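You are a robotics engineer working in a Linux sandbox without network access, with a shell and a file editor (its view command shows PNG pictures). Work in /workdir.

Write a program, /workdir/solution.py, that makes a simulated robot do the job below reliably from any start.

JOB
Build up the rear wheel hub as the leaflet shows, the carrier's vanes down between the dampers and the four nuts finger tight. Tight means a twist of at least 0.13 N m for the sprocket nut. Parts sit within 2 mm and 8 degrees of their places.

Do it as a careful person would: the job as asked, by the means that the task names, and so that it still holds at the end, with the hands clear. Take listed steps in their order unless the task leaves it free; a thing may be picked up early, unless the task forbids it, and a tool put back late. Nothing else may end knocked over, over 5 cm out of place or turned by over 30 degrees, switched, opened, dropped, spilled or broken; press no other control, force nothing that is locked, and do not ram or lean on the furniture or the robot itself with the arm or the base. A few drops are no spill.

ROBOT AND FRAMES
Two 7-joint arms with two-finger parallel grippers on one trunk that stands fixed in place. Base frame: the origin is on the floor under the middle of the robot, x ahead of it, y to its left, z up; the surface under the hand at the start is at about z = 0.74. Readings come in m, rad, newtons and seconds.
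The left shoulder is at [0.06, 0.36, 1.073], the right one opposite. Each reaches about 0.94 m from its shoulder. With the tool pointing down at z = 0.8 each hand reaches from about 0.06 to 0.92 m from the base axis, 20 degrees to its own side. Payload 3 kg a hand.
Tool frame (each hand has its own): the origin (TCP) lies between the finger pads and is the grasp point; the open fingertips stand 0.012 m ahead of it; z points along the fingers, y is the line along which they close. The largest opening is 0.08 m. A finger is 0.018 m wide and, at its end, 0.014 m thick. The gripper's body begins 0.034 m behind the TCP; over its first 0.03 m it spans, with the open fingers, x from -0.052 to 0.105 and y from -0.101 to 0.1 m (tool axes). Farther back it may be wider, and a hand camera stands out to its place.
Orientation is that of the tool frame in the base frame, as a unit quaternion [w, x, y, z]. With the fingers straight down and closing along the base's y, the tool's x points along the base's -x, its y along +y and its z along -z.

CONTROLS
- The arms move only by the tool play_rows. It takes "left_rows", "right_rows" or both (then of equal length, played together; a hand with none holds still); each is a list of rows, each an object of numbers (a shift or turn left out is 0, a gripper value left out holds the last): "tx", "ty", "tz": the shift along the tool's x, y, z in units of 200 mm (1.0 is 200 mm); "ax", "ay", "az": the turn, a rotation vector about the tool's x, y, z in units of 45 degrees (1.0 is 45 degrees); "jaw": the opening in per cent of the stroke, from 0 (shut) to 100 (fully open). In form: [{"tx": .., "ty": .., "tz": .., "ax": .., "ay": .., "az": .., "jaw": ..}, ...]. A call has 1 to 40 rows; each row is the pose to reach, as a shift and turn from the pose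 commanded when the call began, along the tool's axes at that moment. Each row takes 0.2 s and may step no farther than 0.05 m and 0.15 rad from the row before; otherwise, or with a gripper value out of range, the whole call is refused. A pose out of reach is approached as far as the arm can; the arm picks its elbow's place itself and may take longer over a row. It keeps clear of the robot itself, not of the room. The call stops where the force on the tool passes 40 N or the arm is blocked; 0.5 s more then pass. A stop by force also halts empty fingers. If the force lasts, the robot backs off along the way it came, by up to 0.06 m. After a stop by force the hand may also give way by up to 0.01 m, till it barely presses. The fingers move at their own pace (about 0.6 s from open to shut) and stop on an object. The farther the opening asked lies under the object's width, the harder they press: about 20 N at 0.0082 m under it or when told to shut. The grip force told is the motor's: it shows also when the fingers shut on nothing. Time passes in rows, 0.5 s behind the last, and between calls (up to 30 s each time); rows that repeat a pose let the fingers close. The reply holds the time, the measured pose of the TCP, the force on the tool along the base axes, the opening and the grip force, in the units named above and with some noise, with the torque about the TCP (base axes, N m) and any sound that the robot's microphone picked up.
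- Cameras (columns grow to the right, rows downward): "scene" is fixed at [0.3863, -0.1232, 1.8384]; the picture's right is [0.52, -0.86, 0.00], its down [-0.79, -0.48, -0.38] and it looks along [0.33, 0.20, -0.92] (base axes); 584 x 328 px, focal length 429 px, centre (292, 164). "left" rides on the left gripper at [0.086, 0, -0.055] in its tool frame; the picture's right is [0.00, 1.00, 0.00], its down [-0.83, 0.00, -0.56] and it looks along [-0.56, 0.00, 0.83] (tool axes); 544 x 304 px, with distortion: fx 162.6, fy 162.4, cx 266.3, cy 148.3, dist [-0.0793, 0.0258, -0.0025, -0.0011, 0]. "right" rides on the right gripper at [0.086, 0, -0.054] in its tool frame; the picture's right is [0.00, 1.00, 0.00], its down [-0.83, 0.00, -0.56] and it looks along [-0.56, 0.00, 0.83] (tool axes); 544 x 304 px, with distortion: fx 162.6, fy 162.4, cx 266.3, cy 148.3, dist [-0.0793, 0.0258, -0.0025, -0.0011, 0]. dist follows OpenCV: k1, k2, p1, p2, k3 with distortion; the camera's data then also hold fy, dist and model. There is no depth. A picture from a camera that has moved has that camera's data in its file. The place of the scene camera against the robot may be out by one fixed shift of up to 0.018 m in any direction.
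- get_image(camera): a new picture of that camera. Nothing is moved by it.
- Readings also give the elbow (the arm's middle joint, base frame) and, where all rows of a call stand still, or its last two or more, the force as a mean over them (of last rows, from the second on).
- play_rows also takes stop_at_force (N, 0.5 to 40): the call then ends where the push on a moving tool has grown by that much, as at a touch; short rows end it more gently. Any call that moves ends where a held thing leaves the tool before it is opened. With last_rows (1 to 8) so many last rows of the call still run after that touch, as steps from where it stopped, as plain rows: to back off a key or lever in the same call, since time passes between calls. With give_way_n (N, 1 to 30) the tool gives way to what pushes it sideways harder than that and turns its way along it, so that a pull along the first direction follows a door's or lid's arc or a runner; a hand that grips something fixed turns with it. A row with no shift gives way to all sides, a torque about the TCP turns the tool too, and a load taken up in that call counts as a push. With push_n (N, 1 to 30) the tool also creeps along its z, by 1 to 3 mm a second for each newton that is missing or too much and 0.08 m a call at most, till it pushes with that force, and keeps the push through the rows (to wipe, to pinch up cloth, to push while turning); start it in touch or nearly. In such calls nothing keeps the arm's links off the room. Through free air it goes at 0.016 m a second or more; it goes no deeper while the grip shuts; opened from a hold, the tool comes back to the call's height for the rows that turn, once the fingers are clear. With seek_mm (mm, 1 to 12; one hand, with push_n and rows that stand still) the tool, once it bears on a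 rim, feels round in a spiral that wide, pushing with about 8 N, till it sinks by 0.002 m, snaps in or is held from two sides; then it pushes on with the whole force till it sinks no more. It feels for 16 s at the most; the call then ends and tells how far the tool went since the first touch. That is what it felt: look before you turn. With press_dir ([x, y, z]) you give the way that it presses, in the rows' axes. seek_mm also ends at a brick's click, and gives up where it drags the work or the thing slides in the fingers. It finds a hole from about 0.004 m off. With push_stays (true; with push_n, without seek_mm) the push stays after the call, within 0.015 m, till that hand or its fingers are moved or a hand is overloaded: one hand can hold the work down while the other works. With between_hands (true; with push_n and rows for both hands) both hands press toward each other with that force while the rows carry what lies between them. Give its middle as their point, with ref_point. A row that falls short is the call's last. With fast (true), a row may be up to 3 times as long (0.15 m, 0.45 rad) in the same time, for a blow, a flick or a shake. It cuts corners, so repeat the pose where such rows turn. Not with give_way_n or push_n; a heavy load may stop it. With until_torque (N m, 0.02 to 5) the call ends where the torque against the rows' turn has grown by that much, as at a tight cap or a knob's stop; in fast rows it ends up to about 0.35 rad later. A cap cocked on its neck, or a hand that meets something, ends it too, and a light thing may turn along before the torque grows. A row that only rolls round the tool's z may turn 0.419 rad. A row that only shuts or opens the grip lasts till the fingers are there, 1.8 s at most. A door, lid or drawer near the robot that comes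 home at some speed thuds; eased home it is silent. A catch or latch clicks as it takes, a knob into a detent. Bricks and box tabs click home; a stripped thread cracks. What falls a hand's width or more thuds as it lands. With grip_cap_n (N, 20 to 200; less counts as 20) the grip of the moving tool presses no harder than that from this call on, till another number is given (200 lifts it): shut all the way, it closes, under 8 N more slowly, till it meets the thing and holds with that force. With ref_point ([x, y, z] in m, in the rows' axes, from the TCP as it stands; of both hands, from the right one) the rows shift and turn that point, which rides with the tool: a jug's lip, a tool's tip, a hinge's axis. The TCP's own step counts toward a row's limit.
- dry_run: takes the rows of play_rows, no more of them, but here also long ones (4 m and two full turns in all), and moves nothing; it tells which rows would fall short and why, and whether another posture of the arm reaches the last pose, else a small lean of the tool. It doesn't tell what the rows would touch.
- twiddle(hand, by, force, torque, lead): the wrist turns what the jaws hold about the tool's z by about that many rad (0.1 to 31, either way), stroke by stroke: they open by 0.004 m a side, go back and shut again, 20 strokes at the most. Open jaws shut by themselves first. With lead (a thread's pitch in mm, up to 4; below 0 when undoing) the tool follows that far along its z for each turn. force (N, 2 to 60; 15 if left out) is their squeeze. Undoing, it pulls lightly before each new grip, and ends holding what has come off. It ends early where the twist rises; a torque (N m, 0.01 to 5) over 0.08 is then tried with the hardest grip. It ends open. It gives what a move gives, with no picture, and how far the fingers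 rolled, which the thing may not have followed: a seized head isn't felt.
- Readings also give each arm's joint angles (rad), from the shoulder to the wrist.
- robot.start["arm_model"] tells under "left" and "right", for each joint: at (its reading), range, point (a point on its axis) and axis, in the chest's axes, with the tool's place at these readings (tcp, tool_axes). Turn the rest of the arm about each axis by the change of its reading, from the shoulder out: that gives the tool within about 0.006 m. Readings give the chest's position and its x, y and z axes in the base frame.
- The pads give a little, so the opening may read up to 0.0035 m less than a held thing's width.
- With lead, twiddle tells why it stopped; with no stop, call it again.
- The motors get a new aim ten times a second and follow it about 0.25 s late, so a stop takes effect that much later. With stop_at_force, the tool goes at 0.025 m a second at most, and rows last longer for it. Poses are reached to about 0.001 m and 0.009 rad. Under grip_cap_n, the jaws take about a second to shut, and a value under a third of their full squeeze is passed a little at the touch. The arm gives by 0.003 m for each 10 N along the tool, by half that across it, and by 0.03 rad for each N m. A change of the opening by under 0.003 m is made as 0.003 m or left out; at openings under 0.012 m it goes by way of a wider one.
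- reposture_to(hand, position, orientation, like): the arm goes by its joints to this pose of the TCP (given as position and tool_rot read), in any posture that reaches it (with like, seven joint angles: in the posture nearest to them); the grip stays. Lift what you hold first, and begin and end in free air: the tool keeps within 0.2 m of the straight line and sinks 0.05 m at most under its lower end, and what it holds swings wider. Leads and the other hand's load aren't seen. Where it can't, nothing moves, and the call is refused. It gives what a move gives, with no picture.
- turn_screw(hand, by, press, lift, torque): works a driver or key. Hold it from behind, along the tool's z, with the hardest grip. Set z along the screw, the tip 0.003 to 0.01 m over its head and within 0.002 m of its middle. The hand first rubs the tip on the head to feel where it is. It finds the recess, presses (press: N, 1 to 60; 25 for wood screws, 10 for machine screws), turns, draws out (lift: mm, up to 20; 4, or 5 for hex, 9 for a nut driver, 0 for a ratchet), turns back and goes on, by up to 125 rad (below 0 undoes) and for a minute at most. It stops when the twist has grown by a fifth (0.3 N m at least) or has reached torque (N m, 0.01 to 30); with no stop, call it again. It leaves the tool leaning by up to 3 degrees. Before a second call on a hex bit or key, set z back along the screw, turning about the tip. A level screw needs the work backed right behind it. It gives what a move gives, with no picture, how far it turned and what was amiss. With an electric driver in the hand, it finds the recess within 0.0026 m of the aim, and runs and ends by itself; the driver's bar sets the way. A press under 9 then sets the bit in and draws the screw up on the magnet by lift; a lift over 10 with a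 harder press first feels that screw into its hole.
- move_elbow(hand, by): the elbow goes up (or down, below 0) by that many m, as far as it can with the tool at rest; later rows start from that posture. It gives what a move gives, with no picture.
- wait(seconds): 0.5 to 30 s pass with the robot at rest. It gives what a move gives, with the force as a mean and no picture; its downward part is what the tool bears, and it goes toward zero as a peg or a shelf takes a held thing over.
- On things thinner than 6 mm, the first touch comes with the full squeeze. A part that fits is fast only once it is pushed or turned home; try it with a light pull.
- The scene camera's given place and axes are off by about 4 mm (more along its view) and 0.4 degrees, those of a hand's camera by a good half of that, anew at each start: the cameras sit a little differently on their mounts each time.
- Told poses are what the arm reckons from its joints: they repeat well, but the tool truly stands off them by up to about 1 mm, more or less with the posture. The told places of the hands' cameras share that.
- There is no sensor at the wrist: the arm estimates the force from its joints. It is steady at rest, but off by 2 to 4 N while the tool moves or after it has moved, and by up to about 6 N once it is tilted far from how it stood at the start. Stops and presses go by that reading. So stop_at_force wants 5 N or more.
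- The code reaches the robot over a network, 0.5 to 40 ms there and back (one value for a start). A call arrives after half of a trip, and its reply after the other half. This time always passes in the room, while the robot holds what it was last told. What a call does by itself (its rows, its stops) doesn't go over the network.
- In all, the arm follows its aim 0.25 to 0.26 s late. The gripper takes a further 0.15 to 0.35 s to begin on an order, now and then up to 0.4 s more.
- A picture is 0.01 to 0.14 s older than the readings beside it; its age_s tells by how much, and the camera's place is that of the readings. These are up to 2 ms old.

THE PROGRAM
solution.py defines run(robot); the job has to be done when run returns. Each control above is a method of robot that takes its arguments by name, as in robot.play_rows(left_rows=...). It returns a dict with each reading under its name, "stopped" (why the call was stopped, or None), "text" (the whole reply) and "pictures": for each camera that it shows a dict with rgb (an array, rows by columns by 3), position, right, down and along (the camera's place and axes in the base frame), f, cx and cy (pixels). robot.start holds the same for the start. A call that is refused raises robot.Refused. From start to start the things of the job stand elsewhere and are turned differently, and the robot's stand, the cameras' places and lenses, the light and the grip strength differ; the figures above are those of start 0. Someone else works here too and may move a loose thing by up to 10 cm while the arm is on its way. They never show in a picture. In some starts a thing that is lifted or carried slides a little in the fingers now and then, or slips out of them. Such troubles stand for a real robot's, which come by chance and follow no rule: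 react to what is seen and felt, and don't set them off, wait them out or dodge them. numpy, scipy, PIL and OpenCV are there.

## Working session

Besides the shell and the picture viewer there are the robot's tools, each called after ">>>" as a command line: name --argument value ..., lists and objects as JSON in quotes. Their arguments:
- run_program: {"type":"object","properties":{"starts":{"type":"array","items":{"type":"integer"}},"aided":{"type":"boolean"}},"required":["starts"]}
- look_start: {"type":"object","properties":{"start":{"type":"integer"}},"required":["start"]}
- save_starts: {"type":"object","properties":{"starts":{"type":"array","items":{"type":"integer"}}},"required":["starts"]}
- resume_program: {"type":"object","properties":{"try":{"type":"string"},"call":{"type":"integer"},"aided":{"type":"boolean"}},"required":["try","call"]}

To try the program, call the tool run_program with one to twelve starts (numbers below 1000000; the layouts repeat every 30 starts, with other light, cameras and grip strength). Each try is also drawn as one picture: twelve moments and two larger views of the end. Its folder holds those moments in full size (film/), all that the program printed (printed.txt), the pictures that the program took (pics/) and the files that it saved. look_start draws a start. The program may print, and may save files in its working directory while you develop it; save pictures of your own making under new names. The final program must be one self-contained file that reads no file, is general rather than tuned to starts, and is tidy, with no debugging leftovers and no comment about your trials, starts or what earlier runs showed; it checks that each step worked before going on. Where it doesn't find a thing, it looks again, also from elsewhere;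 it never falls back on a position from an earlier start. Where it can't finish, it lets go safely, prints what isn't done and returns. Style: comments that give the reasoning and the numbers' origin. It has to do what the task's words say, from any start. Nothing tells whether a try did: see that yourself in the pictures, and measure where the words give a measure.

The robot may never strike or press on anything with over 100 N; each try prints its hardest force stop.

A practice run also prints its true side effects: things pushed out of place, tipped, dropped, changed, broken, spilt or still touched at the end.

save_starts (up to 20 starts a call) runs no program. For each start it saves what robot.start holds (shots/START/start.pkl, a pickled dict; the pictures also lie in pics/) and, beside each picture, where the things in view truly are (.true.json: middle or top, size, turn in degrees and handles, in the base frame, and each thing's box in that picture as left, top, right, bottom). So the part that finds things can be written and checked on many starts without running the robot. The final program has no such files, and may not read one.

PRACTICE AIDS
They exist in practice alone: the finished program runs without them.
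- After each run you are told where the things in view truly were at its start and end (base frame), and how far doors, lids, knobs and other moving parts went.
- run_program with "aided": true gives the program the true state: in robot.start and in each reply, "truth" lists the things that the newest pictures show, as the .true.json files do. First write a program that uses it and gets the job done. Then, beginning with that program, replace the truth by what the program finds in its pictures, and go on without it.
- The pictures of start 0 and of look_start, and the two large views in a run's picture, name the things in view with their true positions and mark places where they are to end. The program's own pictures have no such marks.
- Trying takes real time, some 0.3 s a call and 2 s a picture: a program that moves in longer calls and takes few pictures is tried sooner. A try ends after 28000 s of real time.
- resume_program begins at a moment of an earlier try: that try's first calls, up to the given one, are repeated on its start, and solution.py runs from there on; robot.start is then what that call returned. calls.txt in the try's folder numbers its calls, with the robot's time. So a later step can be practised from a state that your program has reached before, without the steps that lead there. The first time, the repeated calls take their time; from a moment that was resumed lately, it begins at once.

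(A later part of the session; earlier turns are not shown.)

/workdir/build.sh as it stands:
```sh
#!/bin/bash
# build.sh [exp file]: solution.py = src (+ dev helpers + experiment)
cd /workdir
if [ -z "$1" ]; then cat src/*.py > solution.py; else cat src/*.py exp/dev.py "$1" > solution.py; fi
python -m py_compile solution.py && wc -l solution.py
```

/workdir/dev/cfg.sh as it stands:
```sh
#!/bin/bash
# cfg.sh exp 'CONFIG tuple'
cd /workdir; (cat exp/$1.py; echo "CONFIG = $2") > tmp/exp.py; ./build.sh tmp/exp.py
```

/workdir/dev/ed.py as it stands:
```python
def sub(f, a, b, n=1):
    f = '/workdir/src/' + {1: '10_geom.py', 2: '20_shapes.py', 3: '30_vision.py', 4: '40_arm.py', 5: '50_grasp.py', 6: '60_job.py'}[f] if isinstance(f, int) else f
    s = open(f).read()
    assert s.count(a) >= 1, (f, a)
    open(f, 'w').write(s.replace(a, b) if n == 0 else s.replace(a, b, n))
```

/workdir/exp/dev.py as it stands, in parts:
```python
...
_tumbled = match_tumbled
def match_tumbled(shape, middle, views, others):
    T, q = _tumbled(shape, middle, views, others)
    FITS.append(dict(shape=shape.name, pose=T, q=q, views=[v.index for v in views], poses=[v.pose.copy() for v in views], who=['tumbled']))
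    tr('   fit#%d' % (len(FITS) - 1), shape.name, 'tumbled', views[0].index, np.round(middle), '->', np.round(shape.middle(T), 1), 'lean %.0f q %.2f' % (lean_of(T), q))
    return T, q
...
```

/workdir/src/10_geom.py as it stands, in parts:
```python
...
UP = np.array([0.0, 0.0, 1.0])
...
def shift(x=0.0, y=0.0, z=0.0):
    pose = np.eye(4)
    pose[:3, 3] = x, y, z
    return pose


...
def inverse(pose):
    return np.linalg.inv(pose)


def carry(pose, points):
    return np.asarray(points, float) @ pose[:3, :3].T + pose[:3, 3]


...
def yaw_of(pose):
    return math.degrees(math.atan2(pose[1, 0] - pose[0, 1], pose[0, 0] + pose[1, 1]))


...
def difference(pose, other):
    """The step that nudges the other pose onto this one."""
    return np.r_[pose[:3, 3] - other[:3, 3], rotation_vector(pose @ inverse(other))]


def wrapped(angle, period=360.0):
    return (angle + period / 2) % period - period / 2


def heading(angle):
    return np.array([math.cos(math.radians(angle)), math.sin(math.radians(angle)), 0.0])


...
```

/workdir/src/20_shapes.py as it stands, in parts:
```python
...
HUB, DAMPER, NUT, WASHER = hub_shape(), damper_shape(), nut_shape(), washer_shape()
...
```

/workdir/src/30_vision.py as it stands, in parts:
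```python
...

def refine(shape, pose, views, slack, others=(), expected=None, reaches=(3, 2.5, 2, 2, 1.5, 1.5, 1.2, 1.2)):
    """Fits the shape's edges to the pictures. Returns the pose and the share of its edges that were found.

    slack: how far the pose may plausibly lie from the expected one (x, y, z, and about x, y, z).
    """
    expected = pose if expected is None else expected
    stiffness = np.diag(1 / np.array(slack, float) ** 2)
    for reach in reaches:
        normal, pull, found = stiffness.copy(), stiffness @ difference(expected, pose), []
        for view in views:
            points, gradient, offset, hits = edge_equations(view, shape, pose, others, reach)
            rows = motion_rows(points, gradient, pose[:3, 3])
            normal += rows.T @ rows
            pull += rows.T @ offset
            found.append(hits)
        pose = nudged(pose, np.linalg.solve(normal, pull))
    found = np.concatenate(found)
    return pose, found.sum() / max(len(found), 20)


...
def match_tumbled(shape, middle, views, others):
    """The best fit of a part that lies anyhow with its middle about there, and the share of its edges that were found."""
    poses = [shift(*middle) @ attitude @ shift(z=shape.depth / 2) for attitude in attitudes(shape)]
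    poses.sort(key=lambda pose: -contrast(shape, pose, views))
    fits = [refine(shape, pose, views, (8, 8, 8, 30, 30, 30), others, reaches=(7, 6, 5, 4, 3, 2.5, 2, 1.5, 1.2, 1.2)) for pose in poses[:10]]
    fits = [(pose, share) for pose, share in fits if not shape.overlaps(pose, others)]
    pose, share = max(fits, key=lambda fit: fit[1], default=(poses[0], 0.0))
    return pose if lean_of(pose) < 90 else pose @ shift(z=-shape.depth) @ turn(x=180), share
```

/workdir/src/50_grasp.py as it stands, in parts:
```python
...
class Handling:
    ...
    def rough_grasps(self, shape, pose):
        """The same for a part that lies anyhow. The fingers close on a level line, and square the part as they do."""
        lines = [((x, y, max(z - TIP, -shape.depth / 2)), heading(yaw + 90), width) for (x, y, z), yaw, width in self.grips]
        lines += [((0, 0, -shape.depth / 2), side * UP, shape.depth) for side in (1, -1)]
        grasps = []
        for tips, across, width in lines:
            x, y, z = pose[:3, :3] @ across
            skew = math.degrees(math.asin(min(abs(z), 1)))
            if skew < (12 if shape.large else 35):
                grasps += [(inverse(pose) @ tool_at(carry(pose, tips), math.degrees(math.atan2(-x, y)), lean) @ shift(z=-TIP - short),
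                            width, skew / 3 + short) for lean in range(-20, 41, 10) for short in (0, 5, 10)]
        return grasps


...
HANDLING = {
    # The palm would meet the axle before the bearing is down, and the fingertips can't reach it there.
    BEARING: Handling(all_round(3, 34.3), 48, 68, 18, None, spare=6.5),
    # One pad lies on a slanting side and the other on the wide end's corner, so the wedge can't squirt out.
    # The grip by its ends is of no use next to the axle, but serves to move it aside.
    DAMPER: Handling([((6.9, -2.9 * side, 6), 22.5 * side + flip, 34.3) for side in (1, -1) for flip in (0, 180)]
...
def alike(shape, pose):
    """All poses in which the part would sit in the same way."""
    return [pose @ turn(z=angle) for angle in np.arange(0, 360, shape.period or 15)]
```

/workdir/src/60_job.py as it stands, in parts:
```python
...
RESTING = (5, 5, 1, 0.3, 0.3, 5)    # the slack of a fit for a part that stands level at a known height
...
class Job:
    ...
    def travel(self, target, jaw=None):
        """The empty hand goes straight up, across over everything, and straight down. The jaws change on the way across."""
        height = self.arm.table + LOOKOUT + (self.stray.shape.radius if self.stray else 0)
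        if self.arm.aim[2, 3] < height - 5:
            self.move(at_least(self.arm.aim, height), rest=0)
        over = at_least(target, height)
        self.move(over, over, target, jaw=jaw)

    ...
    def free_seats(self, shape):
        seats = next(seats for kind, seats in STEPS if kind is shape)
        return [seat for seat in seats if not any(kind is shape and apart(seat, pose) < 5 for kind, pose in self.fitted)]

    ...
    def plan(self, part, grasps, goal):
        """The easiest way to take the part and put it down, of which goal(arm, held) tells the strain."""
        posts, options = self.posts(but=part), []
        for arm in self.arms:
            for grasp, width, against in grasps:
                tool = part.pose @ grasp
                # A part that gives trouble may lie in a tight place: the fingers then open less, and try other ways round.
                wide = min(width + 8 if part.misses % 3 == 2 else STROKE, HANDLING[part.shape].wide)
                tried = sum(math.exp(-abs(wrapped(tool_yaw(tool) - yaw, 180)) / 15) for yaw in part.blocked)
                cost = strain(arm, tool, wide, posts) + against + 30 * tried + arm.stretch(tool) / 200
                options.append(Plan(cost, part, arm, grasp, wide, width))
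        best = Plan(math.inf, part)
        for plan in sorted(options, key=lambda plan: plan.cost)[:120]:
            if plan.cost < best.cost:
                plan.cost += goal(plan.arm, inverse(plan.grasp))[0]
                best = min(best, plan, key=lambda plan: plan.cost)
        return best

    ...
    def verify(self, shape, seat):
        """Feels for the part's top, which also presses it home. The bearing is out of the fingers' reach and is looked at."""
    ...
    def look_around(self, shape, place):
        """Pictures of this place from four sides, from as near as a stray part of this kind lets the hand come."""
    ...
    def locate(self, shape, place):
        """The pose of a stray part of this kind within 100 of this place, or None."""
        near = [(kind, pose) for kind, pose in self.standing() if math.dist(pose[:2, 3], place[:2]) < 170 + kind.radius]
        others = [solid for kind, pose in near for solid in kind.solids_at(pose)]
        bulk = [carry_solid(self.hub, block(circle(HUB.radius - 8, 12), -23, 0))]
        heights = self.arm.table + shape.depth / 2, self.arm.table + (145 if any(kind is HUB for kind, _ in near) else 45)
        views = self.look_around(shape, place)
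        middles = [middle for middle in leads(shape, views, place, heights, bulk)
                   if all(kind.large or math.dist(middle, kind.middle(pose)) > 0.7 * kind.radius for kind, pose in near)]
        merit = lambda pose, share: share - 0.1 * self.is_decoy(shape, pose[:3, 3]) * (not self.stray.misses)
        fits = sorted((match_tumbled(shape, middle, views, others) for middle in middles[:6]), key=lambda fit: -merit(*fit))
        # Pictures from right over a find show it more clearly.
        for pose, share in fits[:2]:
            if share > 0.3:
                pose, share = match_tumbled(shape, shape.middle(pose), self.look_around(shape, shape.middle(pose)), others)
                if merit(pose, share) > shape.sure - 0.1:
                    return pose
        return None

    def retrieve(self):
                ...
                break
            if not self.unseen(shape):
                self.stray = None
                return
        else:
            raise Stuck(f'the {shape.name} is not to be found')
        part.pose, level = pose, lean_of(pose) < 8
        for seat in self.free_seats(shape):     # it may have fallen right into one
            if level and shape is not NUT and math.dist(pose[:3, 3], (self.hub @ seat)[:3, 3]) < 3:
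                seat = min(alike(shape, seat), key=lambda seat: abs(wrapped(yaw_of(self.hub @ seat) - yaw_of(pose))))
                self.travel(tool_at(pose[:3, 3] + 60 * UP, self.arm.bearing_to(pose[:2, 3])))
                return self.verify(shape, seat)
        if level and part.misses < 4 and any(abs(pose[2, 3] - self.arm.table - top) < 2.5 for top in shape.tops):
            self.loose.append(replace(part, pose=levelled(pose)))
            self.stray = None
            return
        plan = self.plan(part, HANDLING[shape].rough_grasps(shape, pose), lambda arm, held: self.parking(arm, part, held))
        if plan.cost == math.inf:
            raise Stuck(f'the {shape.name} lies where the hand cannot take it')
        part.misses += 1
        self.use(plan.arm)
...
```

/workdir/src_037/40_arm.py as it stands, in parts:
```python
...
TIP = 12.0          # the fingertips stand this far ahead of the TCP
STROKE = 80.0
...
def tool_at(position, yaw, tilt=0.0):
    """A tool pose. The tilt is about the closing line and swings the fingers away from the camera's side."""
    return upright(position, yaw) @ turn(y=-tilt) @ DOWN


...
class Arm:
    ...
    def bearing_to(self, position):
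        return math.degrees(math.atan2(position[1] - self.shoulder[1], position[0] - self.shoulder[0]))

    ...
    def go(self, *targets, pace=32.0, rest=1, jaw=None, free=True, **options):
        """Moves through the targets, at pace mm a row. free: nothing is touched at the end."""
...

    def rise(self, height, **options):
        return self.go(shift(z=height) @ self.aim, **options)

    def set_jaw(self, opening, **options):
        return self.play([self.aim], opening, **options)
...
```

```bash
cd /workdir; grep -E '>>>|== fit|tumbled|rough plan' runs/040_start67/trace.txt | cut -c1-170 | head -150
```

```text
== fit damper [ 17. -41.   9.] call 157 real 2 loose hub0 bea0 dam5 car1 spr1 was4 nut4 col1
>>> Trying again to fit a damper: DROP 170 at [689.  66. 795.]
   fit#15 damper tumbled 3 [703.  53. 752.] -> [703.5  49.7 754.7] lean 88 q 0.82
   fit#26 damper tumbled 3 [646.  23. 761.] -> [644.2  20.2 762. ] lean 41 q 0.31
   fit#37 damper tumbled 3 [688.  14. 779.] -> [687.3  12.9 775.8] lean 89 q 0.32
   fit#48 damper tumbled 3 [652. 101. 752.] -> [653.4  99.  755. ] lean 77 q 0.28
   fit#59 damper tumbled 3 [766. 149. 752.] -> [769.  150.2 746. ] lean 57 q 0.24
   fit#70 damper tumbled 3 [613.  65. 851.] -> [613.1  66.2 851. ] lean 64 q 0.16
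   fit#81 damper tumbled 7 [704.  50. 755.] -> [703.5  49.8 754.7] lean 89 q 0.81
   rough plan cost 87.4 left [705.  51. 767.] yaw -143 lean 10 width 24.0 wide 48
   fit#92 damper tumbled 11 [692. 125. 755.] -> [690.1 126.7 758.6] lean 88 q 0.77
   fit#103 damper tumbled 11 [770. 209. 752.] -> [771.7 205.4 756.1] lean 86 q 0.22
   fit#114 damper tumbled 11 [701.  20. 752.] -> [700.5  20.4 752.3] lean 60 q 0.00
   fit#125 damper tumbled 11 [650.  98. 752.] -> [650.   96.9 755.7] lean 89 q 0.24
   fit#136 damper tumbled 11 [695. 158. 794.] -> [694.2 155.3 796.1] lean 41 q 0.20
   fit#147 damper tumbled 11 [620.  89. 818.] -> [618.9  89.5 818.9] lean 84 q 0.27
   fit#158 damper tumbled 15 [690. 127. 759.] -> [690.3 126.9 758.7] lean 89 q 0.77
   rough plan cost 39.7 left [684. 118. 763.] yaw -109 lean 20 width 34.3 wide 48
>>> Trying again to fit a damper: the fingers met something by the damper
   fit#169 damper tumbled 19 [691. 125. 758.] -> [691.4 126.3 758.4] lean 88 q 0.77
   fit#180 damper tumbled 19 [763. 149. 752.] -> [763.8 148.7 754.6] lean 67 q 0.25
   fit#191 damper tumbled 19 [646.  98. 752.] -> [646.9  95.7 754.7] lean 88 q 0.24
   fit#202 damper tumbled 19 [769. 209. 752.] -> [772.1 206.2 752.6] lean 38 q 0.17
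   fit#213 damper tumbled 19 [613.  77. 812.] -> [614.2  78.5 813.2] lean 34 q 0.19
   fit#224 damper tumbled 19 [700.  17. 752.] -> [700.3  16.9 752.3] lean 60 q 0.00
   fit#235 damper tumbled 23 [691. 126. 758.] -> [691.4 126.2 758.5] lean 90 q 0.74
   rough plan cost 68.0 left [691. 116. 763.] yaw -110 lean 20 width 34.3 wide 48
>>> Trying again to fit a damper: the fingers met something by the damper
   fit#246 damper tumbled 27 [692. 124. 755.] -> [691.3 125.9 758.7] lean 90 q 0.75
   fit#257 damper tumbled 27 [764. 148. 752.] -> [763.7 148.7 755.5] lean 69 q 0.20
   fit#268 damper tumbled 27 [647.  97. 752.] -> [648.3  97.4 751.7] lean 54 q 0.25
   fit#279 damper tumbled 27 [770. 208. 752.] -> [772.8 205.4 755.9] lean 86 q 0.20
   fit#290 damper tumbled 27 [677. 202. 785.] -> [677.5 201.8 785.6] lean 35 q 0.19
   fit#301 damper tumbled 27 [614.  94. 824.] -> [615.   94.2 824.9] lean 32 q 0.25
   fit#312 damper tumbled 31 [691. 126. 759.] -> [691.4 126.3 758.7] lean 89 q 0.77
   rough plan cost 82.4 left [691. 126. 771.] yaw -19 lean 0 width 24.0 wide 32
   fit#323 damper tumbled 35 [693. 128. 758.] -> [690.6 128.2 758.7] lean 86 q 0.74
   fit#334 damper tumbled 35 [771. 209. 752.] -> [774.3 209.5 751.5] lean 34 q 0.18
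   fit#345 damper tumbled 35 [699.  20. 752.] -> [701.2  21.6 756. ] lean 81 q 0.11
   fit#356 damper tumbled 35 [651.  98. 752.] -> [652.3  96.3 751.3] lean 87 q 0.22
   fit#367 damper tumbled 35 [696. 158. 794.] -> [695.8 157.8 792.6] lean 62 q 0.21
   fit#378 damper tumbled 35 [621.  89. 818.] -> [619.6  89.1 818.4] lean 86 q 0.24
   fit#389 damper tumbled 39 [691. 128. 759.] -> [690.7 127.8 758.3] lean 89 q 0.75
   rough plan cost 39.2 left [685. 119. 763.] yaw -109 lean 20 width 34.3 wide 48
>>> Trying again to fit a damper: the fingers met something by the damper
   fit#400 damper tumbled 43 [692. 126. 755.] -> [691.2 127.  758.7] lean 89 q 0.78
   fit#411 damper tumbled 43 [647.  96. 752.] -> [647.   94.7 752.9] lean 87 q 0.29
   fit#422 damper tumbled 43 [770. 210. 752.] -> [772.8 209.4 750. ] lean 52 q 0.19
   fit#433 damper tumbled 43 [701.  18. 752.] -> [700.7  17.8 752.3] lean 60 q 0.00
   fit#444 damper tumbled 43 [677. 201. 785.] -> [676.8 200.7 785.5] lean 43 q 0.21
   fit#455 damper tumbled 43 [614.  78. 812.] -> [612.   79.  811.6] lean 54 q 0.20
   fit#466 damper tumbled 47 [691. 127. 759.] -> [691.3 127.3 758.6] lean 90 q 0.74
   rough plan cost 64.2 left [691. 136. 764.] yaw -110 lean 10 width 34.3 wide 48
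   fit#477 damper tumbled 51 [633. 204. 755.] -> [633.9 201.7 757.1] lean 1 q 1.00
   fit#488 damper tumbled 51 [582. 255. 752.] -> [579.9 255.7 749.2] lean 86 q 0.20
   fit#499 damper tumbled 51 [585. 162. 752.] -> [584.5 162.6 754.2] lean 60 q 0.17
   fit#510 damper tumbled 51 [630.  96. 752.] -> [624.4  93.1 750.9] lean 36 q 0.28
   fit#521 damper tumbled 51 [609.  99. 752.] -> [608.2 101.9 762.7] lean 65 q 0.27
   fit#532 damper tumbled 51 [615. 321. 779.] -> [612.5 321.3 781.6] lean 55 q 0.20
   fit#543 damper tumbled 55 [634. 202. 757.] -> [634.  201.8 756.9] lean 0 q 1.00
== fit damper [ 17. -41.   9.] call 402 real 545 loose hub0 bea0 dam5 car1 spr1 was4 nut4 col1
>>> Trying again to fit a damper: DROP 0 at [ 663. -100.  837.]
   fit#560 damper tumbled 63 [670. -96. 809.] -> [669.4 -97.5 811.8] lean 87 q 0.35
   fit#571 damper tumbled 63 [688. -60. 812.] -> [688.2 -60.3 812.3] lean 30 q 0.00
   fit#582 damper tumbled 63 [ 667. -150.  773.] -> [ 668.  -148.7  774.4] lean 87 q 0.25
   fit#593 damper tumbled 63 [ 631. -147.  803.] -> [ 629.4 -147.4  806.1] lean 31 q 0.22
   fit#604 damper tumbled 63 [ 631. -153.  773.] -> [ 630.3 -151.1  772.9] lean 56 q 0.17
   fit#615 damper tumbled 63 [ 664. -153.  794.] -> [ 663.8 -151.   795. ] lean 35 q 0.15
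   fit#626 damper tumbled 67 [669. -97. 812.] -> [666.  -98.3 810.8] lean 29 q 0.38
   fit#637 damper tumbled 71 [669. -95. 809.] -> [667.5 -98.3 810.2] lean 26 q 0.42
   fit#648 damper tumbled 71 [ 666. -152.  770.] -> [ 665.9 -154.3  767.4] lean 43 q 0.29
   fit#659 damper tumbled 71 [ 621. -149.  797.] -> [ 619.5 -149.7  798.5] lean 57 q 0.22
   fit#670 damper tumbled 71 [ 669. -167.  752.] -> [ 666.9 -169.7  751. ] lean 64 q 0.32
   fit#681 damper tumbled 71 [702.   7. 758.] -> [702.    7.  758.2] lean 90 q 0.00
   fit#692 damper tumbled 71 [624. -47. 881.] -> [624.  -48.1 879.1] lean 67 q 0.18
   fit#703 damper tumbled 75 [668. -98. 810.] -> [ 663.8 -100.2  804.3] lean 3 q 0.65
>>> Trying again to fit a damper: stopped in row 6 (right hand): the force on the tool passed its limit at 40 N (the readings are from after the stop); the commanded pose
   fit#714 damper tumbled 79 [671. -96. 809.] -> [669.1 -96.4 810.7] lean 88 q 0.37
   fit#725 damper tumbled 79 [689. -57. 809.] -> [688.8 -57.2 809.2] lean 30 q 0.00
   fit#736 damper tumbled 79 [ 668. -150.  773.] -> [ 667.4 -148.6  774.5] lean 88 q 0.23
   fit#747 damper tumbled 79 [ 632. -147.  803.] -> [ 629.6 -147.2  805.8] lean 31 q 0.23
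   fit#758 damper tumbled 79 [ 665. -153.  794.] -> [ 664.  -150.3  794.8] lean 25 q 0.20
   fit#769 damper tumbled 79 [ 632. -153.  773.] -> [ 632.8 -152.5  778.6] lean 42 q 0.19
   fit#780 damper tumbled 83 [669. -96. 811.] -> [667.3 -98.3 810. ] lean 17 q 0.45
   fit#791 damper tumbled 87 [669. -98. 809.] -> [664.9 -99.  808.4] lean 34 q 0.43
   fit#802 damper tumbled 87 [ 666. -152.  770.] -> [ 666.9 -154.7  767.9] lean 49 q 0.28
   fit#813 damper tumbled 87 [ 621. -149.  797.] -> [ 619.8 -149.9  798.8] lean 58 q 0.22
   fit#824 damper tumbled 87 [699.   4. 767.] -> [698.5   1.8 763.6] lean 30 q 0.28
   fit#835 damper tumbled 87 [ 630. -155.  770.] -> [ 631.8 -157.8  766.5] lean 45 q 0.20
   fit#846 damper tumbled 87 [ 681. -149.  872.] -> [ 680.4 -148.9  872.4] lean 83 q 0.16
   fit#857 damper tumbled 91 [665. -99. 808.] -> [ 664.  -100.5  804.1] lean 4 q 0.68
>>> Trying again to fit a damper: stopped in row 6 (right hand): the force on the tool passed its limit at 40 N (the readings are from after the stop); the commanded pose
   fit#868 damper tumbled 95 [671. -97. 809.] -> [672.7 -97.2 806.3] lean 66 q 0.37
   fit#879 damper tumbled 95 [689. -58. 809.] -> [689.  -57.5 809.2] lean 30 q 0.00
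   fit#890 damper tumbled 95 [ 668. -151.  773.] -> [ 668.8 -148.8  774.6] lean 85 q 0.23
   fit#901 damper tumbled 95 [ 665. -151.  797.] -> [ 663.8 -149.1  799.2] lean 61 q 0.18
   fit#912 damper tumbled 95 [ 623. -154.  794.] -> [ 625.7 -152.1  795.6] lean 50 q 0.22
   fit#923 damper tumbled 95 [ 632. -154.  773.] -> [ 632.3 -152.2  773.7] lean 45 q 0.16
   fit#934 damper tumbled 99 [673. -97. 806.] -> [673.3 -97.2 806. ] lean 64 q 0.34
   fit#945 damper tumbled 103 [669. -95. 809.] -> [663.9 -99.6 806. ] lean 5 q 0.46
   fit#956 damper tumbled 103 [ 666. -152.  770.] -> [ 663.5 -154.2  766.8] lean 43 q 0.33
   fit#967 damper tumbled 103 [690. -59. 809.] -> [690.  -59.  809.2] lean 90 q 0.00
   fit#978 damper tumbled 103 [ 669. -167.  752.] -> [ 667.6 -171.6  747.5] lean 65 q 0.34
   fit#989 damper tumbled 103 [ 621. -149.  797.] -> [ 621.1 -149.3  799.9] lean 66 q 0.22
   fit#1000 damper tumbled 103 [702.   7. 761.] -> [702.    7.  761.2] lean 90 q 0.00
   fit#1011 damper tumbled 107 [ 664. -100.  806.] -> [ 664.  -100.5  804.3] lean 4 q 0.68
>>> Trying again to fit a damper: stopped in row 6 (right hand): the force on the tool passed its limit at 40 N (the readings are from after the stop); the commanded pose
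   fit#1022 damper tumbled 111 [671. -96. 809.] -> [668.9 -96.5 810.4] lean 87 q 0.36
   fit#1033 damper tumbled 111 [689. -57. 809.] -> [689.  -57.5 809.2] lean 90 q 0.00
   fit#1044 damper tumbled 111 [ 668. -150.  773.] -> [ 668.5 -148.4  775.2] lean 85 q 0.26
   fit#1055 damper tumbled 111 [ 626. -150.  797.] -> [ 627.1 -152.1  797.7] lean 52 q 0.21
   fit#1066 damper tumbled 111 [ 665. -153.  791.] -> [ 665.4 -153.7  794.7] lean 85 q 0.16
   fit#1077 damper tumbled 111 [ 674. -168.  752.] -> [ 674.9 -170.8  751.2] lean 64 q 0.29
   fit#1088 damper tumbled 115 [669. -96. 810.] -> [666.8 -98.5 811. ] lean 40 q 0.45
   fit#1099 damper tumbled 119 [ 666. -152.  770.] -> [ 663.2 -154.   769.4] lean 47 q 0.31
   fit#1110 damper tumbled 119 [669. -98. 809.] -> [666.8 -98.3 810.7] lean 8 q 0.46
   fit#1121 damper tumbled 119 [690. -59. 809.] -> [690.  -59.  809.2] lean 90 q 0.00
   fit#1132 damper tumbled 119 [ 669. -167.  752.] -> [ 667.3 -171.7  751.5] lean 75 q 0.38
   fit#1143 damper tumbled 119 [ 621. -152.  794.] -> [ 620.8 -149.7  799.4] lean 39 q 0.23
   fit#1154 damper tumbled 119 [702.   7. 758.] -> [702.    7.  758.2] lean 60 q 0.00
   fit#1165 damper tumbled 123 [667. -98. 811.] -> [ 664.1 -100.6  804.4] lean 3 q 0.69
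>>> Trying again to fit a damper: stopped in row 6 (right hand): the force on the tool passed its limit at 40 N (the readings are from after the stop); the commanded pose
   fit#1176 damper tumbled 127 [ 668. -100.  809.] -> [665.  -99.4 807.9] lean 3 q 0.50
   fit#1187 damper tumbled 127 [689. -58. 809.] -> [689.1 -57.6 809.2] lean 30 q 0.00
   fit#1198 damper tumbled 127 [ 665. -151.  773.] -> [ 664.1 -151.5  771.8] lean 50 q 0.24
   fit#1209 damper tumbled 127 [ 626. -151.  797.] -> [ 626.8 -152.3  798.2] lean 53 q 0.21
   fit#1220 damper tumbled 127 [ 632. -154.  773.] -> [ 632.5 -152.1  774.6] lean 47 q 0.20
   fit#1231 damper tumbled 127 [ 665. -154.  791.] -> [ 664.2 -150.8  788.2] lean 44 q 0.20
   fit#1242 damper tumbled 131 [665. -99. 808.] -> [ 664.1 -100.6  804.1] lean 3 q 0.65
>>> Trying again to fit a damper: stopped in row 6 (right hand): the force on the tool passed its limit at 40 N (the readings are from after the stop); the commanded pose
   fit#1253 damper tumbled 135 [671. -97. 809.] -> [671.  -98.8 808.6] lean 65 q 0.29
   fit#1264 damper tumbled 135 [689. -58. 809.] -> [689.1 -57.6 809.2] lean 30 q 0.00
   fit#1275 damper tumbled 135 [ 665. -151.  773.] -> [ 665.8 -148.2  774.4] lean 86 q 0.23
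   fit#1286 damper tumbled 135 [ 623. -154.  794.] -> [ 626.1 -152.7  799.4] lean 57 q 0.21
   fit#1297 damper tumbled 135 [ 632. -154.  773.] -> [ 631.  -152.5  774.3] lean 63 q 0.18
   fit#1308 damper tumbled 135 [ 662. -154.  791.] -> [ 659.8 -151.6  792.5] lean 47 q 0.19
   fit#1319 damper tumbled 139 [669. -95. 809.] -> [665.  -98.2 808.8] lean 14 q 0.44
   fit#1330 damper tumbled 139 [ 666. -152.  770.] -> [ 664.5 -154.4  768. ] lean 49 q 0.26
   fit#1341 damper tumbled 139 [ 621. -149.  797.] -> [ 620.5 -149.6  799.6] lean 37 q 0.25
   fit#1352 damper tumbled 139 [ 669. -167.  752.] -> [ 666.1 -169.9  757.9] lean 80 q 0.27
   fit#1363 damper tumbled 139 [702.   7. 758.] -> [702.    7.  758.2] lean 90 q 0.00
   fit#1374 damper tumbled 139 [624. -47. 881.] -> [623.2 -47.8 879. ] lean 65 q 0.16
   fit#1385 damper tumbled 143 [665. -98. 809.] -> [ 663.9 -100.5  804.3] lean 3 q 0.71
>>> Trying again to fit a damper: stopped in row 4 (right hand): the force on the tool passed its limit at 53 N (the readings are from after the stop); the commanded pose
   fit#1396 damper tumbled 147 [671. -96. 809.] -> [669.3 -96.6 810.6] lean 88 q 0.33
   fit#1407 damper tumbled 147 [689. -57. 809.] -> [688.9 -57.5 809.2] lean 30 q 0.00
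   fit#1418 damper tumbled 147 [ 668. -150.  773.] -> [ 665.5 -152.2  768.9] lean 60 q 0.21
   fit#1429 damper tumbled 147 [ 632. -147.  803.] -> [ 629.5 -147.2  805.9] lean 32 q 0.20
   fit#1440 damper tumbled 147 [ 632. -153.  773.] -> [ 633.3 -152.5  777.7] lean 40 q 0.16
   fit#1451 damper tumbled 147 [ 665. -150.  797.] -> [ 662.4 -150.   794.2] lean 55 q 0.19
```

View /workdir/runs/040_start67/film.png

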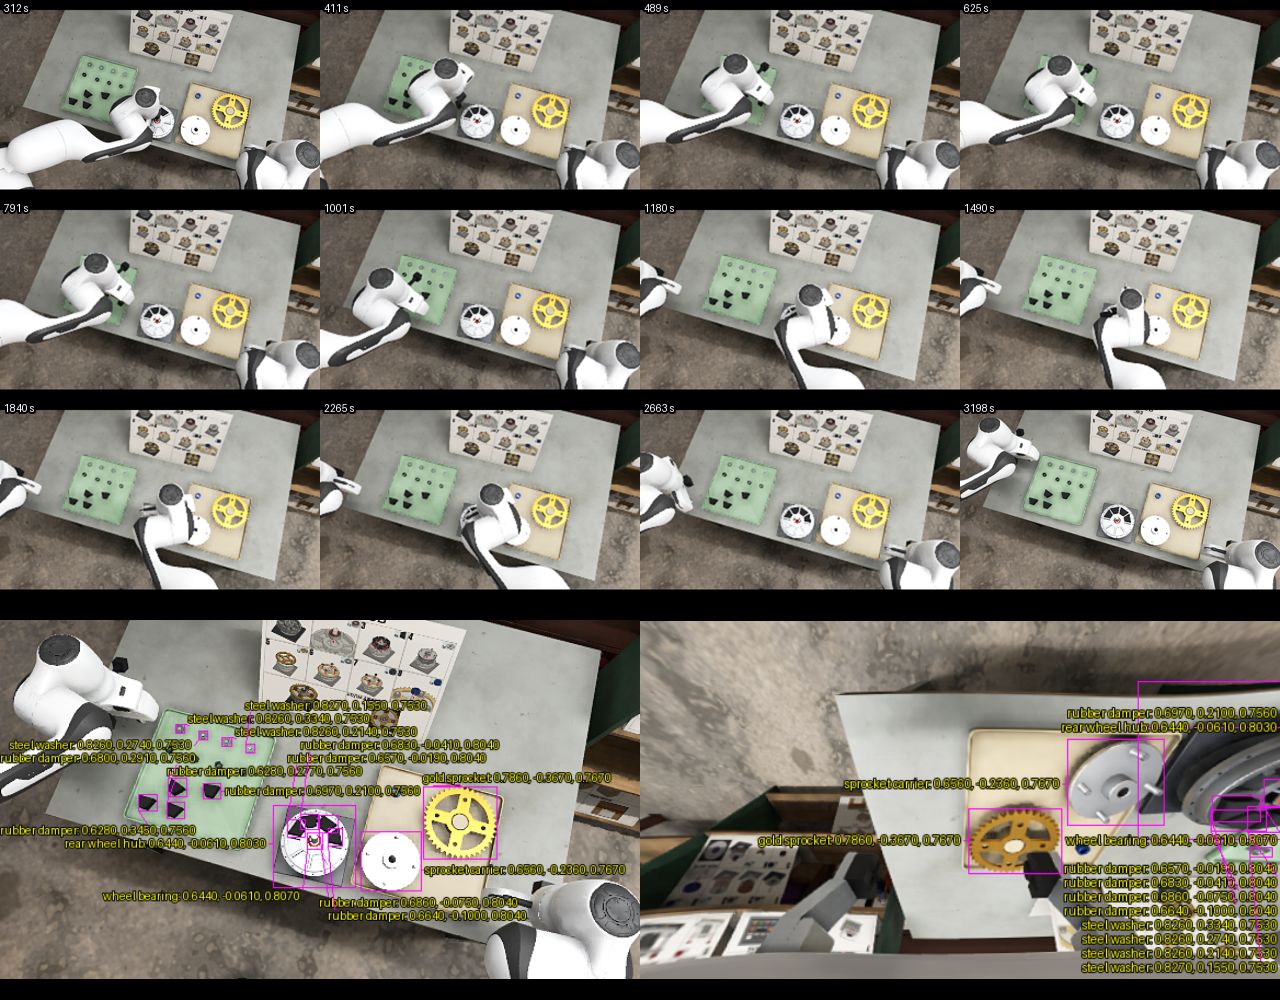

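```bash
cd /workdir; grep -n 'fit#703' runs/040_start67/trace.txt; awk '/fit#703/{f=1} f{print; if(++n>9) exit}' runs/040_start67/trace.txt | cut -c1-220; echo; awk '/rough plan cost 87.4/{f=1} f{print; if(++n>14) exit}' runs/040_start67/trace.txt | cut -c1-200; echo;  awk '/rough plan cost 39.7/{f=1} f{print; if(++n>8) exit}' runs/040_start67/trace.txt | cut -c1-200; echo;  awk '/rough plan cost 64.2/{f=1} f{print; if(++n>12) exit}' runs/040_start67/trace.txt | cut -c1-200
```

```text
403:   fit#703 damper tumbled 75 [668. -98. 810.] -> [ 663.8 -100.2  804.3] lean 3 q 0.65
   fit#703 damper tumbled 75 [668. -98. 810.] -> [ 663.8 -100.2  804.3] lean 3 q 0.65
  r c463 t1205.4 n21 [ 664.2 -100.5  923.7] y38.9 err [-0.1  0.1 -0.3] F [-0.7 -0.3  0.4] op 80.0/0   
  r c464 t1207.2 n6 [ 663.8 -101.   878.1] y23.4 err [-0.2 -0.2  1.8] F [-1.9 -0.6  3.1] op 80.0/0  stopped in row 6 (right hand): the force on the tool passed its limit at 40 N (the readings are from after the ['stops s
>>> Trying again to fit a damper: stopped in row 6 (right hand): the force on the tool passed its limit at 40 N (the readings are from after the stop); the commanded pose is now the measured one
  r c465 t1208.0 n1 [ 663.8 -101.   878.1] y23.4 err [ 0.  -0.   1.5] F [-1.5 -0.3  1.9] op 80.0/0   ['stops so far: 1, the hardest at 40 N']
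  r c466 t1208.9 n2 [ 663.8 -101.   903.6] y23.4 err [ 0.  -0.   1.4] F [-0.1  1.4  0.5] op 80.0/0   ['stops so far: 1, the hardest at 40 N']
  r c467 t1209.7 n1 [ 663.7 -101.5  924.2] y23.4 err [-0.1 -0.5  0. ] F [0.  0.6 0.5] op 80.0/0   ['stops so far: 1, the hardest at 40 N']
  r c468 t1213.4 n16 [663.8 -99.5 877.2] y-66.6 err [-0.   0.7  0.5] F [0.3 0.2 0.3] op 80.0/0   ['stops so far: 1, the hardest at 40 N']
 look 79 look_around call 469
  r c470 t1214.4 n2 [663.6 -99.6 924.2] y-66.6 err [-0.2  0.2  0. ] F [-0.3  0.   0.1] op 80.0/0   ['stops so far: 1, the hardest at 40 N']

   rough plan cost 87.4 left [705.  51. 767.] yaw -143 lean 10 width 24.0 wide 48
  l c199 t419.8 n2 [703.3  50.5 924. ] y154.3 err [-0.1  0.8 -0.3] F [0.6 1.  0.3] op 80.0/0   
  l c200 t423.1 n14 [705.4  51.3 796.6] y-143.4 err [0.2 0.3 0.1] F [0.  0.7 1.6] op 48.0/0   
  l c201 t426.6 n14 [706.   51.2 763.5] y-143.5 err [0.8 0.2 3. ] F [-0.1  1.3  2.2] op 48.0/0 {'stop_at_force': 7} stopped in row 14 (left hand): the force on the tool changed by as much as was asked
  l c202 t427.6 n2 [706.1  51.1 763.3] y-143.5 err [0.9 0.1 2.8] F [-2.   2.   5.4] op 47.5/0 {'stop_at_force': 7}  
   lower -> 2.80
  l c203 t428.5 n2 [706.1  51.1 763.3] y-143.5 err [ 0.1  0.  -0.2] F [-1.9  2.   5.4] op 47.5/0   
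  l c204 t430.2 n1 [705.3  50.4 763.5] y-143.5 err [-0.7 -0.7  0. ] F [-0.7  0.   6. ] op 22.8/23   
  l c205 t435.5 n22 [687.6 128.4 785.4] y-20.3 err [-0.6  0.3 -1.8] F [ 0.2  1.6 -1.1] op 22.8/23   
  l c206 t437.4 n7 [687.8 128.7 770.7] y-19.8 err [-0.4  0.6 -0.5] F [-0.3  1.7 -1. ] op 22.8/23 {'stop_at_force': 7}  
   lower -> -0.49
  l c207 t438.4 n1 [688.5 127.7 770.7] y-19.8 err [ 0.5 -0.6 -0.3] F [-0.1  1.7 -0.9] op 34.8/0   
  l c208 t439.5 n1 [688.5 127.8 770.7] y-19.8 err [ 0.5 -0.5 -0.3] F [-0.1  1.7 -1. ] op 44.9/0   
  l c209 t441.3 n6 [687.1 128.4 902.1] y-19.8 err [-0.9  0.1 -0.2] F [-0.4  0.8 -0.4] op 44.9/0   
  l c210 t442.0 n1 [687.1 128.4 924.5] y-19.8 err [-0.4  0.   0.2] F [ 0.4  2.2 -0.8] op 44.9/0   

   rough plan cost 39.7 left [684. 118. 763.] yaw -109 lean 20 width 34.3 wide 48
  l c235 t526.0 n4 [690.5 127.3 924.1] y159.8 err [ 0.2  0.1 -0.2] F [-1.1  1.7  0.1] op 79.8/0   
  l c236 t530.3 n19 [684.  117.4 793.1] y-109.5 err [-0.1 -0.9 -0. ] F [-0.2  1.6  1.3] op 47.9/0   
  l c237 t533.1 n13 [684.8 118.3 768.4] y-109.5 err [ 0.7  0.  11.3] F [0.1 1.9 0.4] op 47.9/0 {'stop_at_force': 7} stopped in row 11 (left hand): the force on the tool changed by as much as was asked
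  l c238 t534.2 n5 [684.5 118.2 768.4] y-109.1 err [ 0.4 -0.1 11.3] F [0.3 1.8 0.3] op 47.9/0 {'stop_at_force': 7} stopped in row 3 (left hand): the force on the tool changed by as much as was asked; 
   lower -> 11.28
>>> Trying again to fit a damper: the fingers met something by the damper
  l c239 t535.3 n1 [684.5 118.1 768.6] y-109.0 err [ 0.  -0.1  0.2] F [-0.2  1.5  0.6] op 57.8/0   
  l c240 t537.1 n6 [685.1 118.  902.4] y-109.1 err [ 0.6 -0.2  0.1] F [-0.8  0.5 -1.5] op 57.8/0   

   rough plan cost 64.2 left [691. 136. 764.] yaw -110 lean 10 width 34.3 wide 48
  l c366 t934.5 n4 [690.5 127.4 924.8] y160.0 err [-0.2  0.6  0.5] F [-0.4  0.9  0.6] op 79.6/0   
  l c367 t938.9 n19 [692.  135.8 793.4] y-109.9 err [ 0.6 -0.1 -0.2] F [-0.5  1.5  0.6] op 47.7/0   
  l c368 t942.0 n13 [691.2 135.6 758. ] y-109.9 err [-0.2 -0.3  0.4] F [-0.4  1.3  2.2] op 47.7/0 {'stop_at_force': 7}  
   lower -> 0.44
  l c369 t943.7 n1 [691.1 135.6 758. ] y-109.4 err [-0.2 -0.2  0.3] F [-0.2  1.4  2. ] op 36.0/23   
  l c370 t948.3 n18 [621.5 213.6 786.2] y-52.8 err [-0.4 -0.2  0.4] F [-0.4 -0.4  4. ] op 36.0/23   
  l c371 t950.2 n7 [621.9 214.1 769.5] y-53.0 err [-0.   0.3 -0.3] F [-0.6  0.6  2.4] op 36.0/22 {'stop_at_force': 7}  
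   lower -> -0.33
  l c372 t951.2 n1 [621.9 214.1 769.5] y-53.0 err [-0.   0.2 -0.2] F [-0.6  0.6  2.5] op 48.0/0   
  l c373 t952.3 n1 [621.9 214.1 769.5] y-53.0 err [-0.   0.2 -0.2] F [-0.6  0.5  2.5] op 58.0/0   
  l c374 t954.0 n6 [621.5 213.8 902.4] y-52.9 err [-0.4 -0.1  0.1] F [-0.2  0.4  3.1] op 58.0/0   
  l c375 t954.8 n1 [621.5 214.1 923.6] y-52.9 err [-0.2  0.3 -0.7] F [-1.9  0.1  2.5] op 58.0/0   
```

```bash
cd /workdir; cat dev/cases.py; cat dev/inhand.py
```

```text
import pickle, sys, cv2, numpy as np
src = ''.join(open('/workdir/src/' + f).read() for f in sorted(__import__('os').listdir('/workdir/src')) if f.endswith('.py'))
exec(compile(src, 'src', 'exec'))
SHAPES = {s.name: s for s in (HUB, *HANDLING)}
def mkview(e):
    v = View.__new__(View); v.pose, v.blinds, v.lens, v.distortion, v.image, v.tool = e['pose'], e['blinds'], e['lens'], e['dist'], e['image'].astype(np.float32), e['tool']
    return v
def load(run):
    L = pickle.load(open(f'/workdir/runs/{run}/log.pkl', 'rb')); C = pickle.load(open(f'/workdir/runs/{run}/cases.pkl', 'rb'))
    for c in C: c['views'] = [mkview(L[i]) for i in c['views']]; c['shape'] = SHAPES[c['shape']]; c['run'] = run
    return C
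def tile(v, at, half=50, size=200, draw=()):
    u = v.project(np.array(at, float)[None])[0]; k = size / (2 * half)
    M = np.array([[k, 0, size / 2 - k * u[0]], [0, k, size / 2 - k * u[1]]])
    im = cv2.warpAffine(v.image, M, (size, size), flags=cv2.INTER_CUBIC); im = (255 * (im.clip(0, 255) / 255) ** 0.7).astype(np.uint8)
    for shape, pose, col in draw:
        p, _ = v.edges_of(shape, pose)
        for q in v.project(p) @ M[:, :2].T + M[:, 2]: cv2.circle(im, tuple(int(round(x)) for x in q), 0, col, -1)
    return im
def sheet(rows, name='/workdir/tmp/a.png', cols=1):
    rows = [np.hstack(r) for r in rows]
    while len(rows) % cols: rows.append(np.zeros_like(rows[0]))
    cv2.imwrite(name, np.vstack([np.hstack(rows[i:i + cols]) for i in range(0, len(rows), cols)])[..., ::-1])
if __name__ == '__main__':
    C = load(sys.argv[1]); half = int(sys.argv[2]) if len(sys.argv) > 2 else 60
    sheet([[tile(v, c['at'] - 30 * UP, half, 190) for v in c['views']] for c in C], cols=2)
# inhand.py run fit# ...: overlays of fits
from lib import *
SH = {s.name: s for s in (HUB, DAMPER, NUT, WASHER, COLLAR, BEARING, CARRIER, SPROCKET)}
run = sys.argv[1]; L = getlog(run); F = pickle.load(open(glob.glob('/workdir/runs/%s*/fits.pkl' % run)[0], 'rb'))
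ims = []
for k in map(int, sys.argv[2:]):
    f = F[k]
    for i, P in zip(f['views'], f['poses']):
        v = logview(L[i]); M = P @ inverse(v.pose); v.blinds = [carry_solid(M, b) for b in v.blinds]; v.pose = P
        ims.append(draw(v, SH[f['shape']], f['pose'], size=420, text='#%d v%d q%.2f' % (k, i, f['q'])))
show('/workdir/tmp/a.png', tile(ims, 3))
```

```bash
cd /workdir/dev; cat > /tmp/e.py <<'EOF'
from ed import sub
sub(5, '''        grasps = []
        for tips, across, width in lines:
            x, y, z = pose[:3, :3] @ across
            skew = math.degrees(math.asin(min(abs(z), 1)))
            if skew < (12 if shape.large else 35):
                grasps += [(inverse(pose) @ tool_at(carry(pose, tips), math.degrees(math.atan2(-x, y)), lean) @ shift(z=-TIP - short),
                            width, skew / 3 + short) for lean in range(-20, 41, 10) for short in (0, 5, 10)]
        return grasps
''', '''        outline = carry(pose, np.vstack([shape.edges[:, :3], shape.edges[:, :3] * (1, 1, -1) - shape.depth * UP]))
        grasps = []
        for tips, across, width in lines:
            tips, (x, y, z) = carry(pose, tips), pose[:3, :3] @ across
            skew, yaw = math.degrees(math.asin(min(abs(z), 1))), math.degrees(math.atan2(-x, y))
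            if not shape.large:     # the fingers go round all of it
                reach = (outline - tips) @ heading(yaw + 90)
                tips, width = tips + heading(yaw + 90) * (reach.max() + reach.min()) / 2, max(width, np.ptp(reach))
            if skew < (12 if shape.large else 35):
                grasps += [(inverse(pose) @ tool_at(tips, yaw, lean) @ shift(z=-TIP - short), width, skew / 3 + short)
                           for lean in range(-20, 41, 10) for short in (0, 5, 10)]
        return grasps
''')
sub(6, '''                wide = min(width + 8 if part.misses % 3 == 2 else STROKE, HANDLING[part.shape].wide)
''', '''                wide = width + 8 if part.misses % 3 == 2 else max(width + 12, HANDLING[part.shape].wide)
''')
sub(6, '''        fits = sorted((match_tumbled(shape, middle, views, others) for middle in middles[:6]), key=lambda fit: -merit(*fit))
        # Pictures from right over a find show it more clearly.
        for pose, share in fits[:2]:
            if share > 0.3:
                pose, share = match_tumbled(shape, shape.middle(pose), self.look_around(shape, shape.middle(pose)), others)
                if merit(pose, share) > shape.sure - 0.1:
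                    return pose
        return None
''', '''        fits = [match_tumbled(shape, middle, views, others) for middle in middles[:6]]
        fits += [refine(shape, self.hub @ seat, views, RESTING, others) for seat in self.free_seats(shape)]
        for pose, share in sorted(fits, key=lambda fit: -merit(*fit))[:2]:
            middle = shape.middle(pose)
            if share > 0.3 and (share < shape.sure or math.dist(middle[:2], place[:2]) > 25):
                # Pictures from right over a find show it more clearly.
                pose, share = match_tumbled(shape, middle, self.look_around(shape, middle), others, [pose])
            if merit(pose, share) > shape.sure - 0.1:
                return pose
        return None
''')
sub(3, '''def match_tumbled(shape, middle, views, others):''', '''def match_tumbled(shape, middle, views, others, guesses=()):''')
sub(3, '''    fits = [refine(shape, pose, views, (8, 8, 8, 30, 30, 30), others, reaches=(7, 6, 5, 4, 3, 2.5, 2, 1.5, 1.2, 1.2)) for pose in poses[:10]]
''', '''    slack, reaches = (8, 8, 8, 30, 30, 30), (7, 6, 5, 4, 3, 2.5, 2, 1.5, 1.2, 1.2)
    fits = [refine(shape, pose, views, slack, others, reaches) for pose in poses[:10]]
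    fits += [refine(shape, pose, views, slack, others) for pose in guesses]
''')
sub(3, '''def refine(shape, pose, views, slack, others=(), expected=None, reaches=(3, 2.5, 2, 2, 1.5, 1.5, 1.2, 1.2)):''',
 '''def refine(shape, pose, views, slack, others=(), reaches=(3, 2.5, 2, 2, 1.5, 1.5, 1.2, 1.2)):''')
sub(3, '''    slack: how far the pose may plausibly lie from the expected one (x, y, z, and about x, y, z).
    """
    expected = pose if expected is None else expected
    stiffness = np.diag(1 / np.array(slack, float) ** 2)
''', '''    slack: how far it may plausibly lie from the given pose (x, y, z, and about x, y, z).
    """
    expected, stiffness = pose, np.diag(1 / np.array(slack, float) ** 2)
''')
sub(6, '''            if level and shape is not NUT and math.dist(pose[:3, 3], (self.hub @ seat)[:3, 3]) < 3:
                seat = min(alike(shape, seat), key=lambda seat: abs(wrapped(yaw_of(self.hub @ seat) - yaw_of(pose))))
                self.travel(tool_at(pose[:3, 3] + 60 * UP, self.arm.bearing_to(pose[:2, 3])))
                return self.verify(shape, seat)
''', '''            miss = difference(pose, self.hub @ seat)
            square = abs(wrapped(miss[5], shape.period or 1)) < 8
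            if level and square and shape is not NUT and abs(miss[:3]).max() < 2:
                self.fitted.append((shape, seat))
                self.stray = None
                return
''')
sub(4, '''    def rise(self, height, **options):
        return self.go(shift(z=height) @ self.aim, **options)

''', '')
EOF
python /tmp/e.py 2>&1 || (cp /tmp/e.py ./e_.py && python e_.py); cd ..; grep -n 'expected' src/*.py; grep -n '\.rise(' src/*.py exp/slips.py exp/dev.py; sed -i 's/^def match_tumbled(shape, middle, views, others):/def match_tumbled(shape, middle, views, others, *g):/; s/T, q = _tumbled(shape, middle, views, others)/T, q = _tumbled(shape, middle, views, others, *g)/' exp/dev.py; dev/cfg.sh slips "'037_start67', 155, dict(damper=[30, 60, None, 15, None, 100, None, 45, None, 0]), 'damper'"
```

```text
Traceback (most recent call last):
  File "/tmp/e.py", line 1, in <module>
    from ed import sub
ModuleNotFoundError: No module named 'ed'
src/30_vision.py:112:    expected, stiffness = pose, np.diag(1 / np.array(slack, float) ** 2)
src/30_vision.py:114:        normal, pull, found = stiffness.copy(), stiffness @ difference(expected, pose), []
1692 solution.py
```

>>> resume_program --try "037_start67" --call 155

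```text
start 67: the program ran to its end; ended at 1250 s after 329 calls; force stops 0; side effects: none; picture: runs/041_start67/film.png
truly, at the start (base frame, m): rear wheel hub middle [0.842, -0.056, 0.803], turned -85.0 degrees; wheel bearing middle [0.657, -0.385, 0.751], turned 124.0 degrees; rubber damper middle [0.627, 0.347, 0.756], turned 0.0 degrees; rubber damper middle [0.627, 0.279, 0.756], turned -6.0 degrees; rubber damper middle [0.627, 0.211, 0.756], turned 7.0 degrees; rubber damper middle [0.627, 0.143, 0.756], turned -2.0 degrees; rubber damper middle [0.693, 0.365, 0.756], turned -138.0 degrees; rubber damper middle [0.679, 0.293, 0.756], turned -21.0 degrees; rubber damper middle [0.695, 0.211, 0.756], turned 7.0 degrees; rubber damper middle [0.69, 0.128, 0.756], turned -65.0 degrees; sprocket carrier middle [0.656, -0.236, 0.767], turned -90.0 degrees; gold sprocket middle [0.786, -0.367, 0.767], turned -90.0 degrees; steel washer middle [0.825, 0.335, 0.753], turned -90.0 degrees; steel washer middle [0.825, 0.275, 0.753], turned -90.0 degrees; steel washer middle [0.825, 0.215, 0.753], turned -90.0 degrees; steel washer middle [0.825, 0.155, 0.753], turned -90.0 degrees
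truly, at the end (base frame, m): rear wheel hub middle [0.644, -0.061, 0.803], turned -86.0 degrees; wheel bearing middle [0.644, -0.061, 0.807], turned -167.0 degrees; rubber damper middle [0.627, 0.347, 0.756], turned 0.0 degrees; rubber damper middle [0.627, 0.279, 0.756], turned -6.0 degrees; rubber damper middle [0.657, -0.019, 0.804], turned 71.0 degrees; rubber damper middle [0.683, -0.041, 0.804], turned 26.0 degrees; rubber damper middle [0.686, -0.075, 0.804], turned -19.0 degrees; rubber damper middle [0.679, 0.293, 0.756], turned -20.0 degrees; rubber damper middle [0.695, 0.211, 0.756], turned 7.0 degrees; rubber damper middle [0.687, -0.085, 0.828], turned -63.0 degrees; sprocket carrier middle [0.656, -0.236, 0.767], turned -90.0 degrees; gold sprocket middle [0.786, -0.367, 0.767], turned -90.0 degrees; steel washer middle [0.825, 0.335, 0.753], turned -90.0 degrees; steel washer middle [0.825, 0.275, 0.753], turned -90.0 degrees; steel washer middle [0.825, 0.215, 0.753], turned -90.0 degrees; steel washer middle [0.825, 0.155, 0.753], turned -90.0 degrees
Trying again to fit a damper: DROP 30 at [685. -79. 847.]
Traceback (most recent call last):
  File "solution.py", line 1656, in run
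    globals().get('body_', _run)(robot)
    ~~~~~~~~~~~~~~~~~~~~~~~~~~~~^^^^^^^
  File "solution.py", line 1689, in body_
    job.persist(f'fit a {shape.name}', lambda: job.fit_next(shape), 80)
    ~~~~~~~~~~~^^^^^^^^^^^^^^^^^^^^^^^^^^^^^^^^^^^^^^^^^^^^^^^^^^^^^^^^
  File "solution.py", line 1529, in persist
    self.retrieve()
    ~~~~~~~~~~~~~^^
  File "solution.py", line 1486, in retrieve
    raise Stuck(f'the {shape.name} is not to be found')
<run_path>.Stuck: the damper is not to be found

real 671 s, sim 0 s, 484 calls, 99 looks
```

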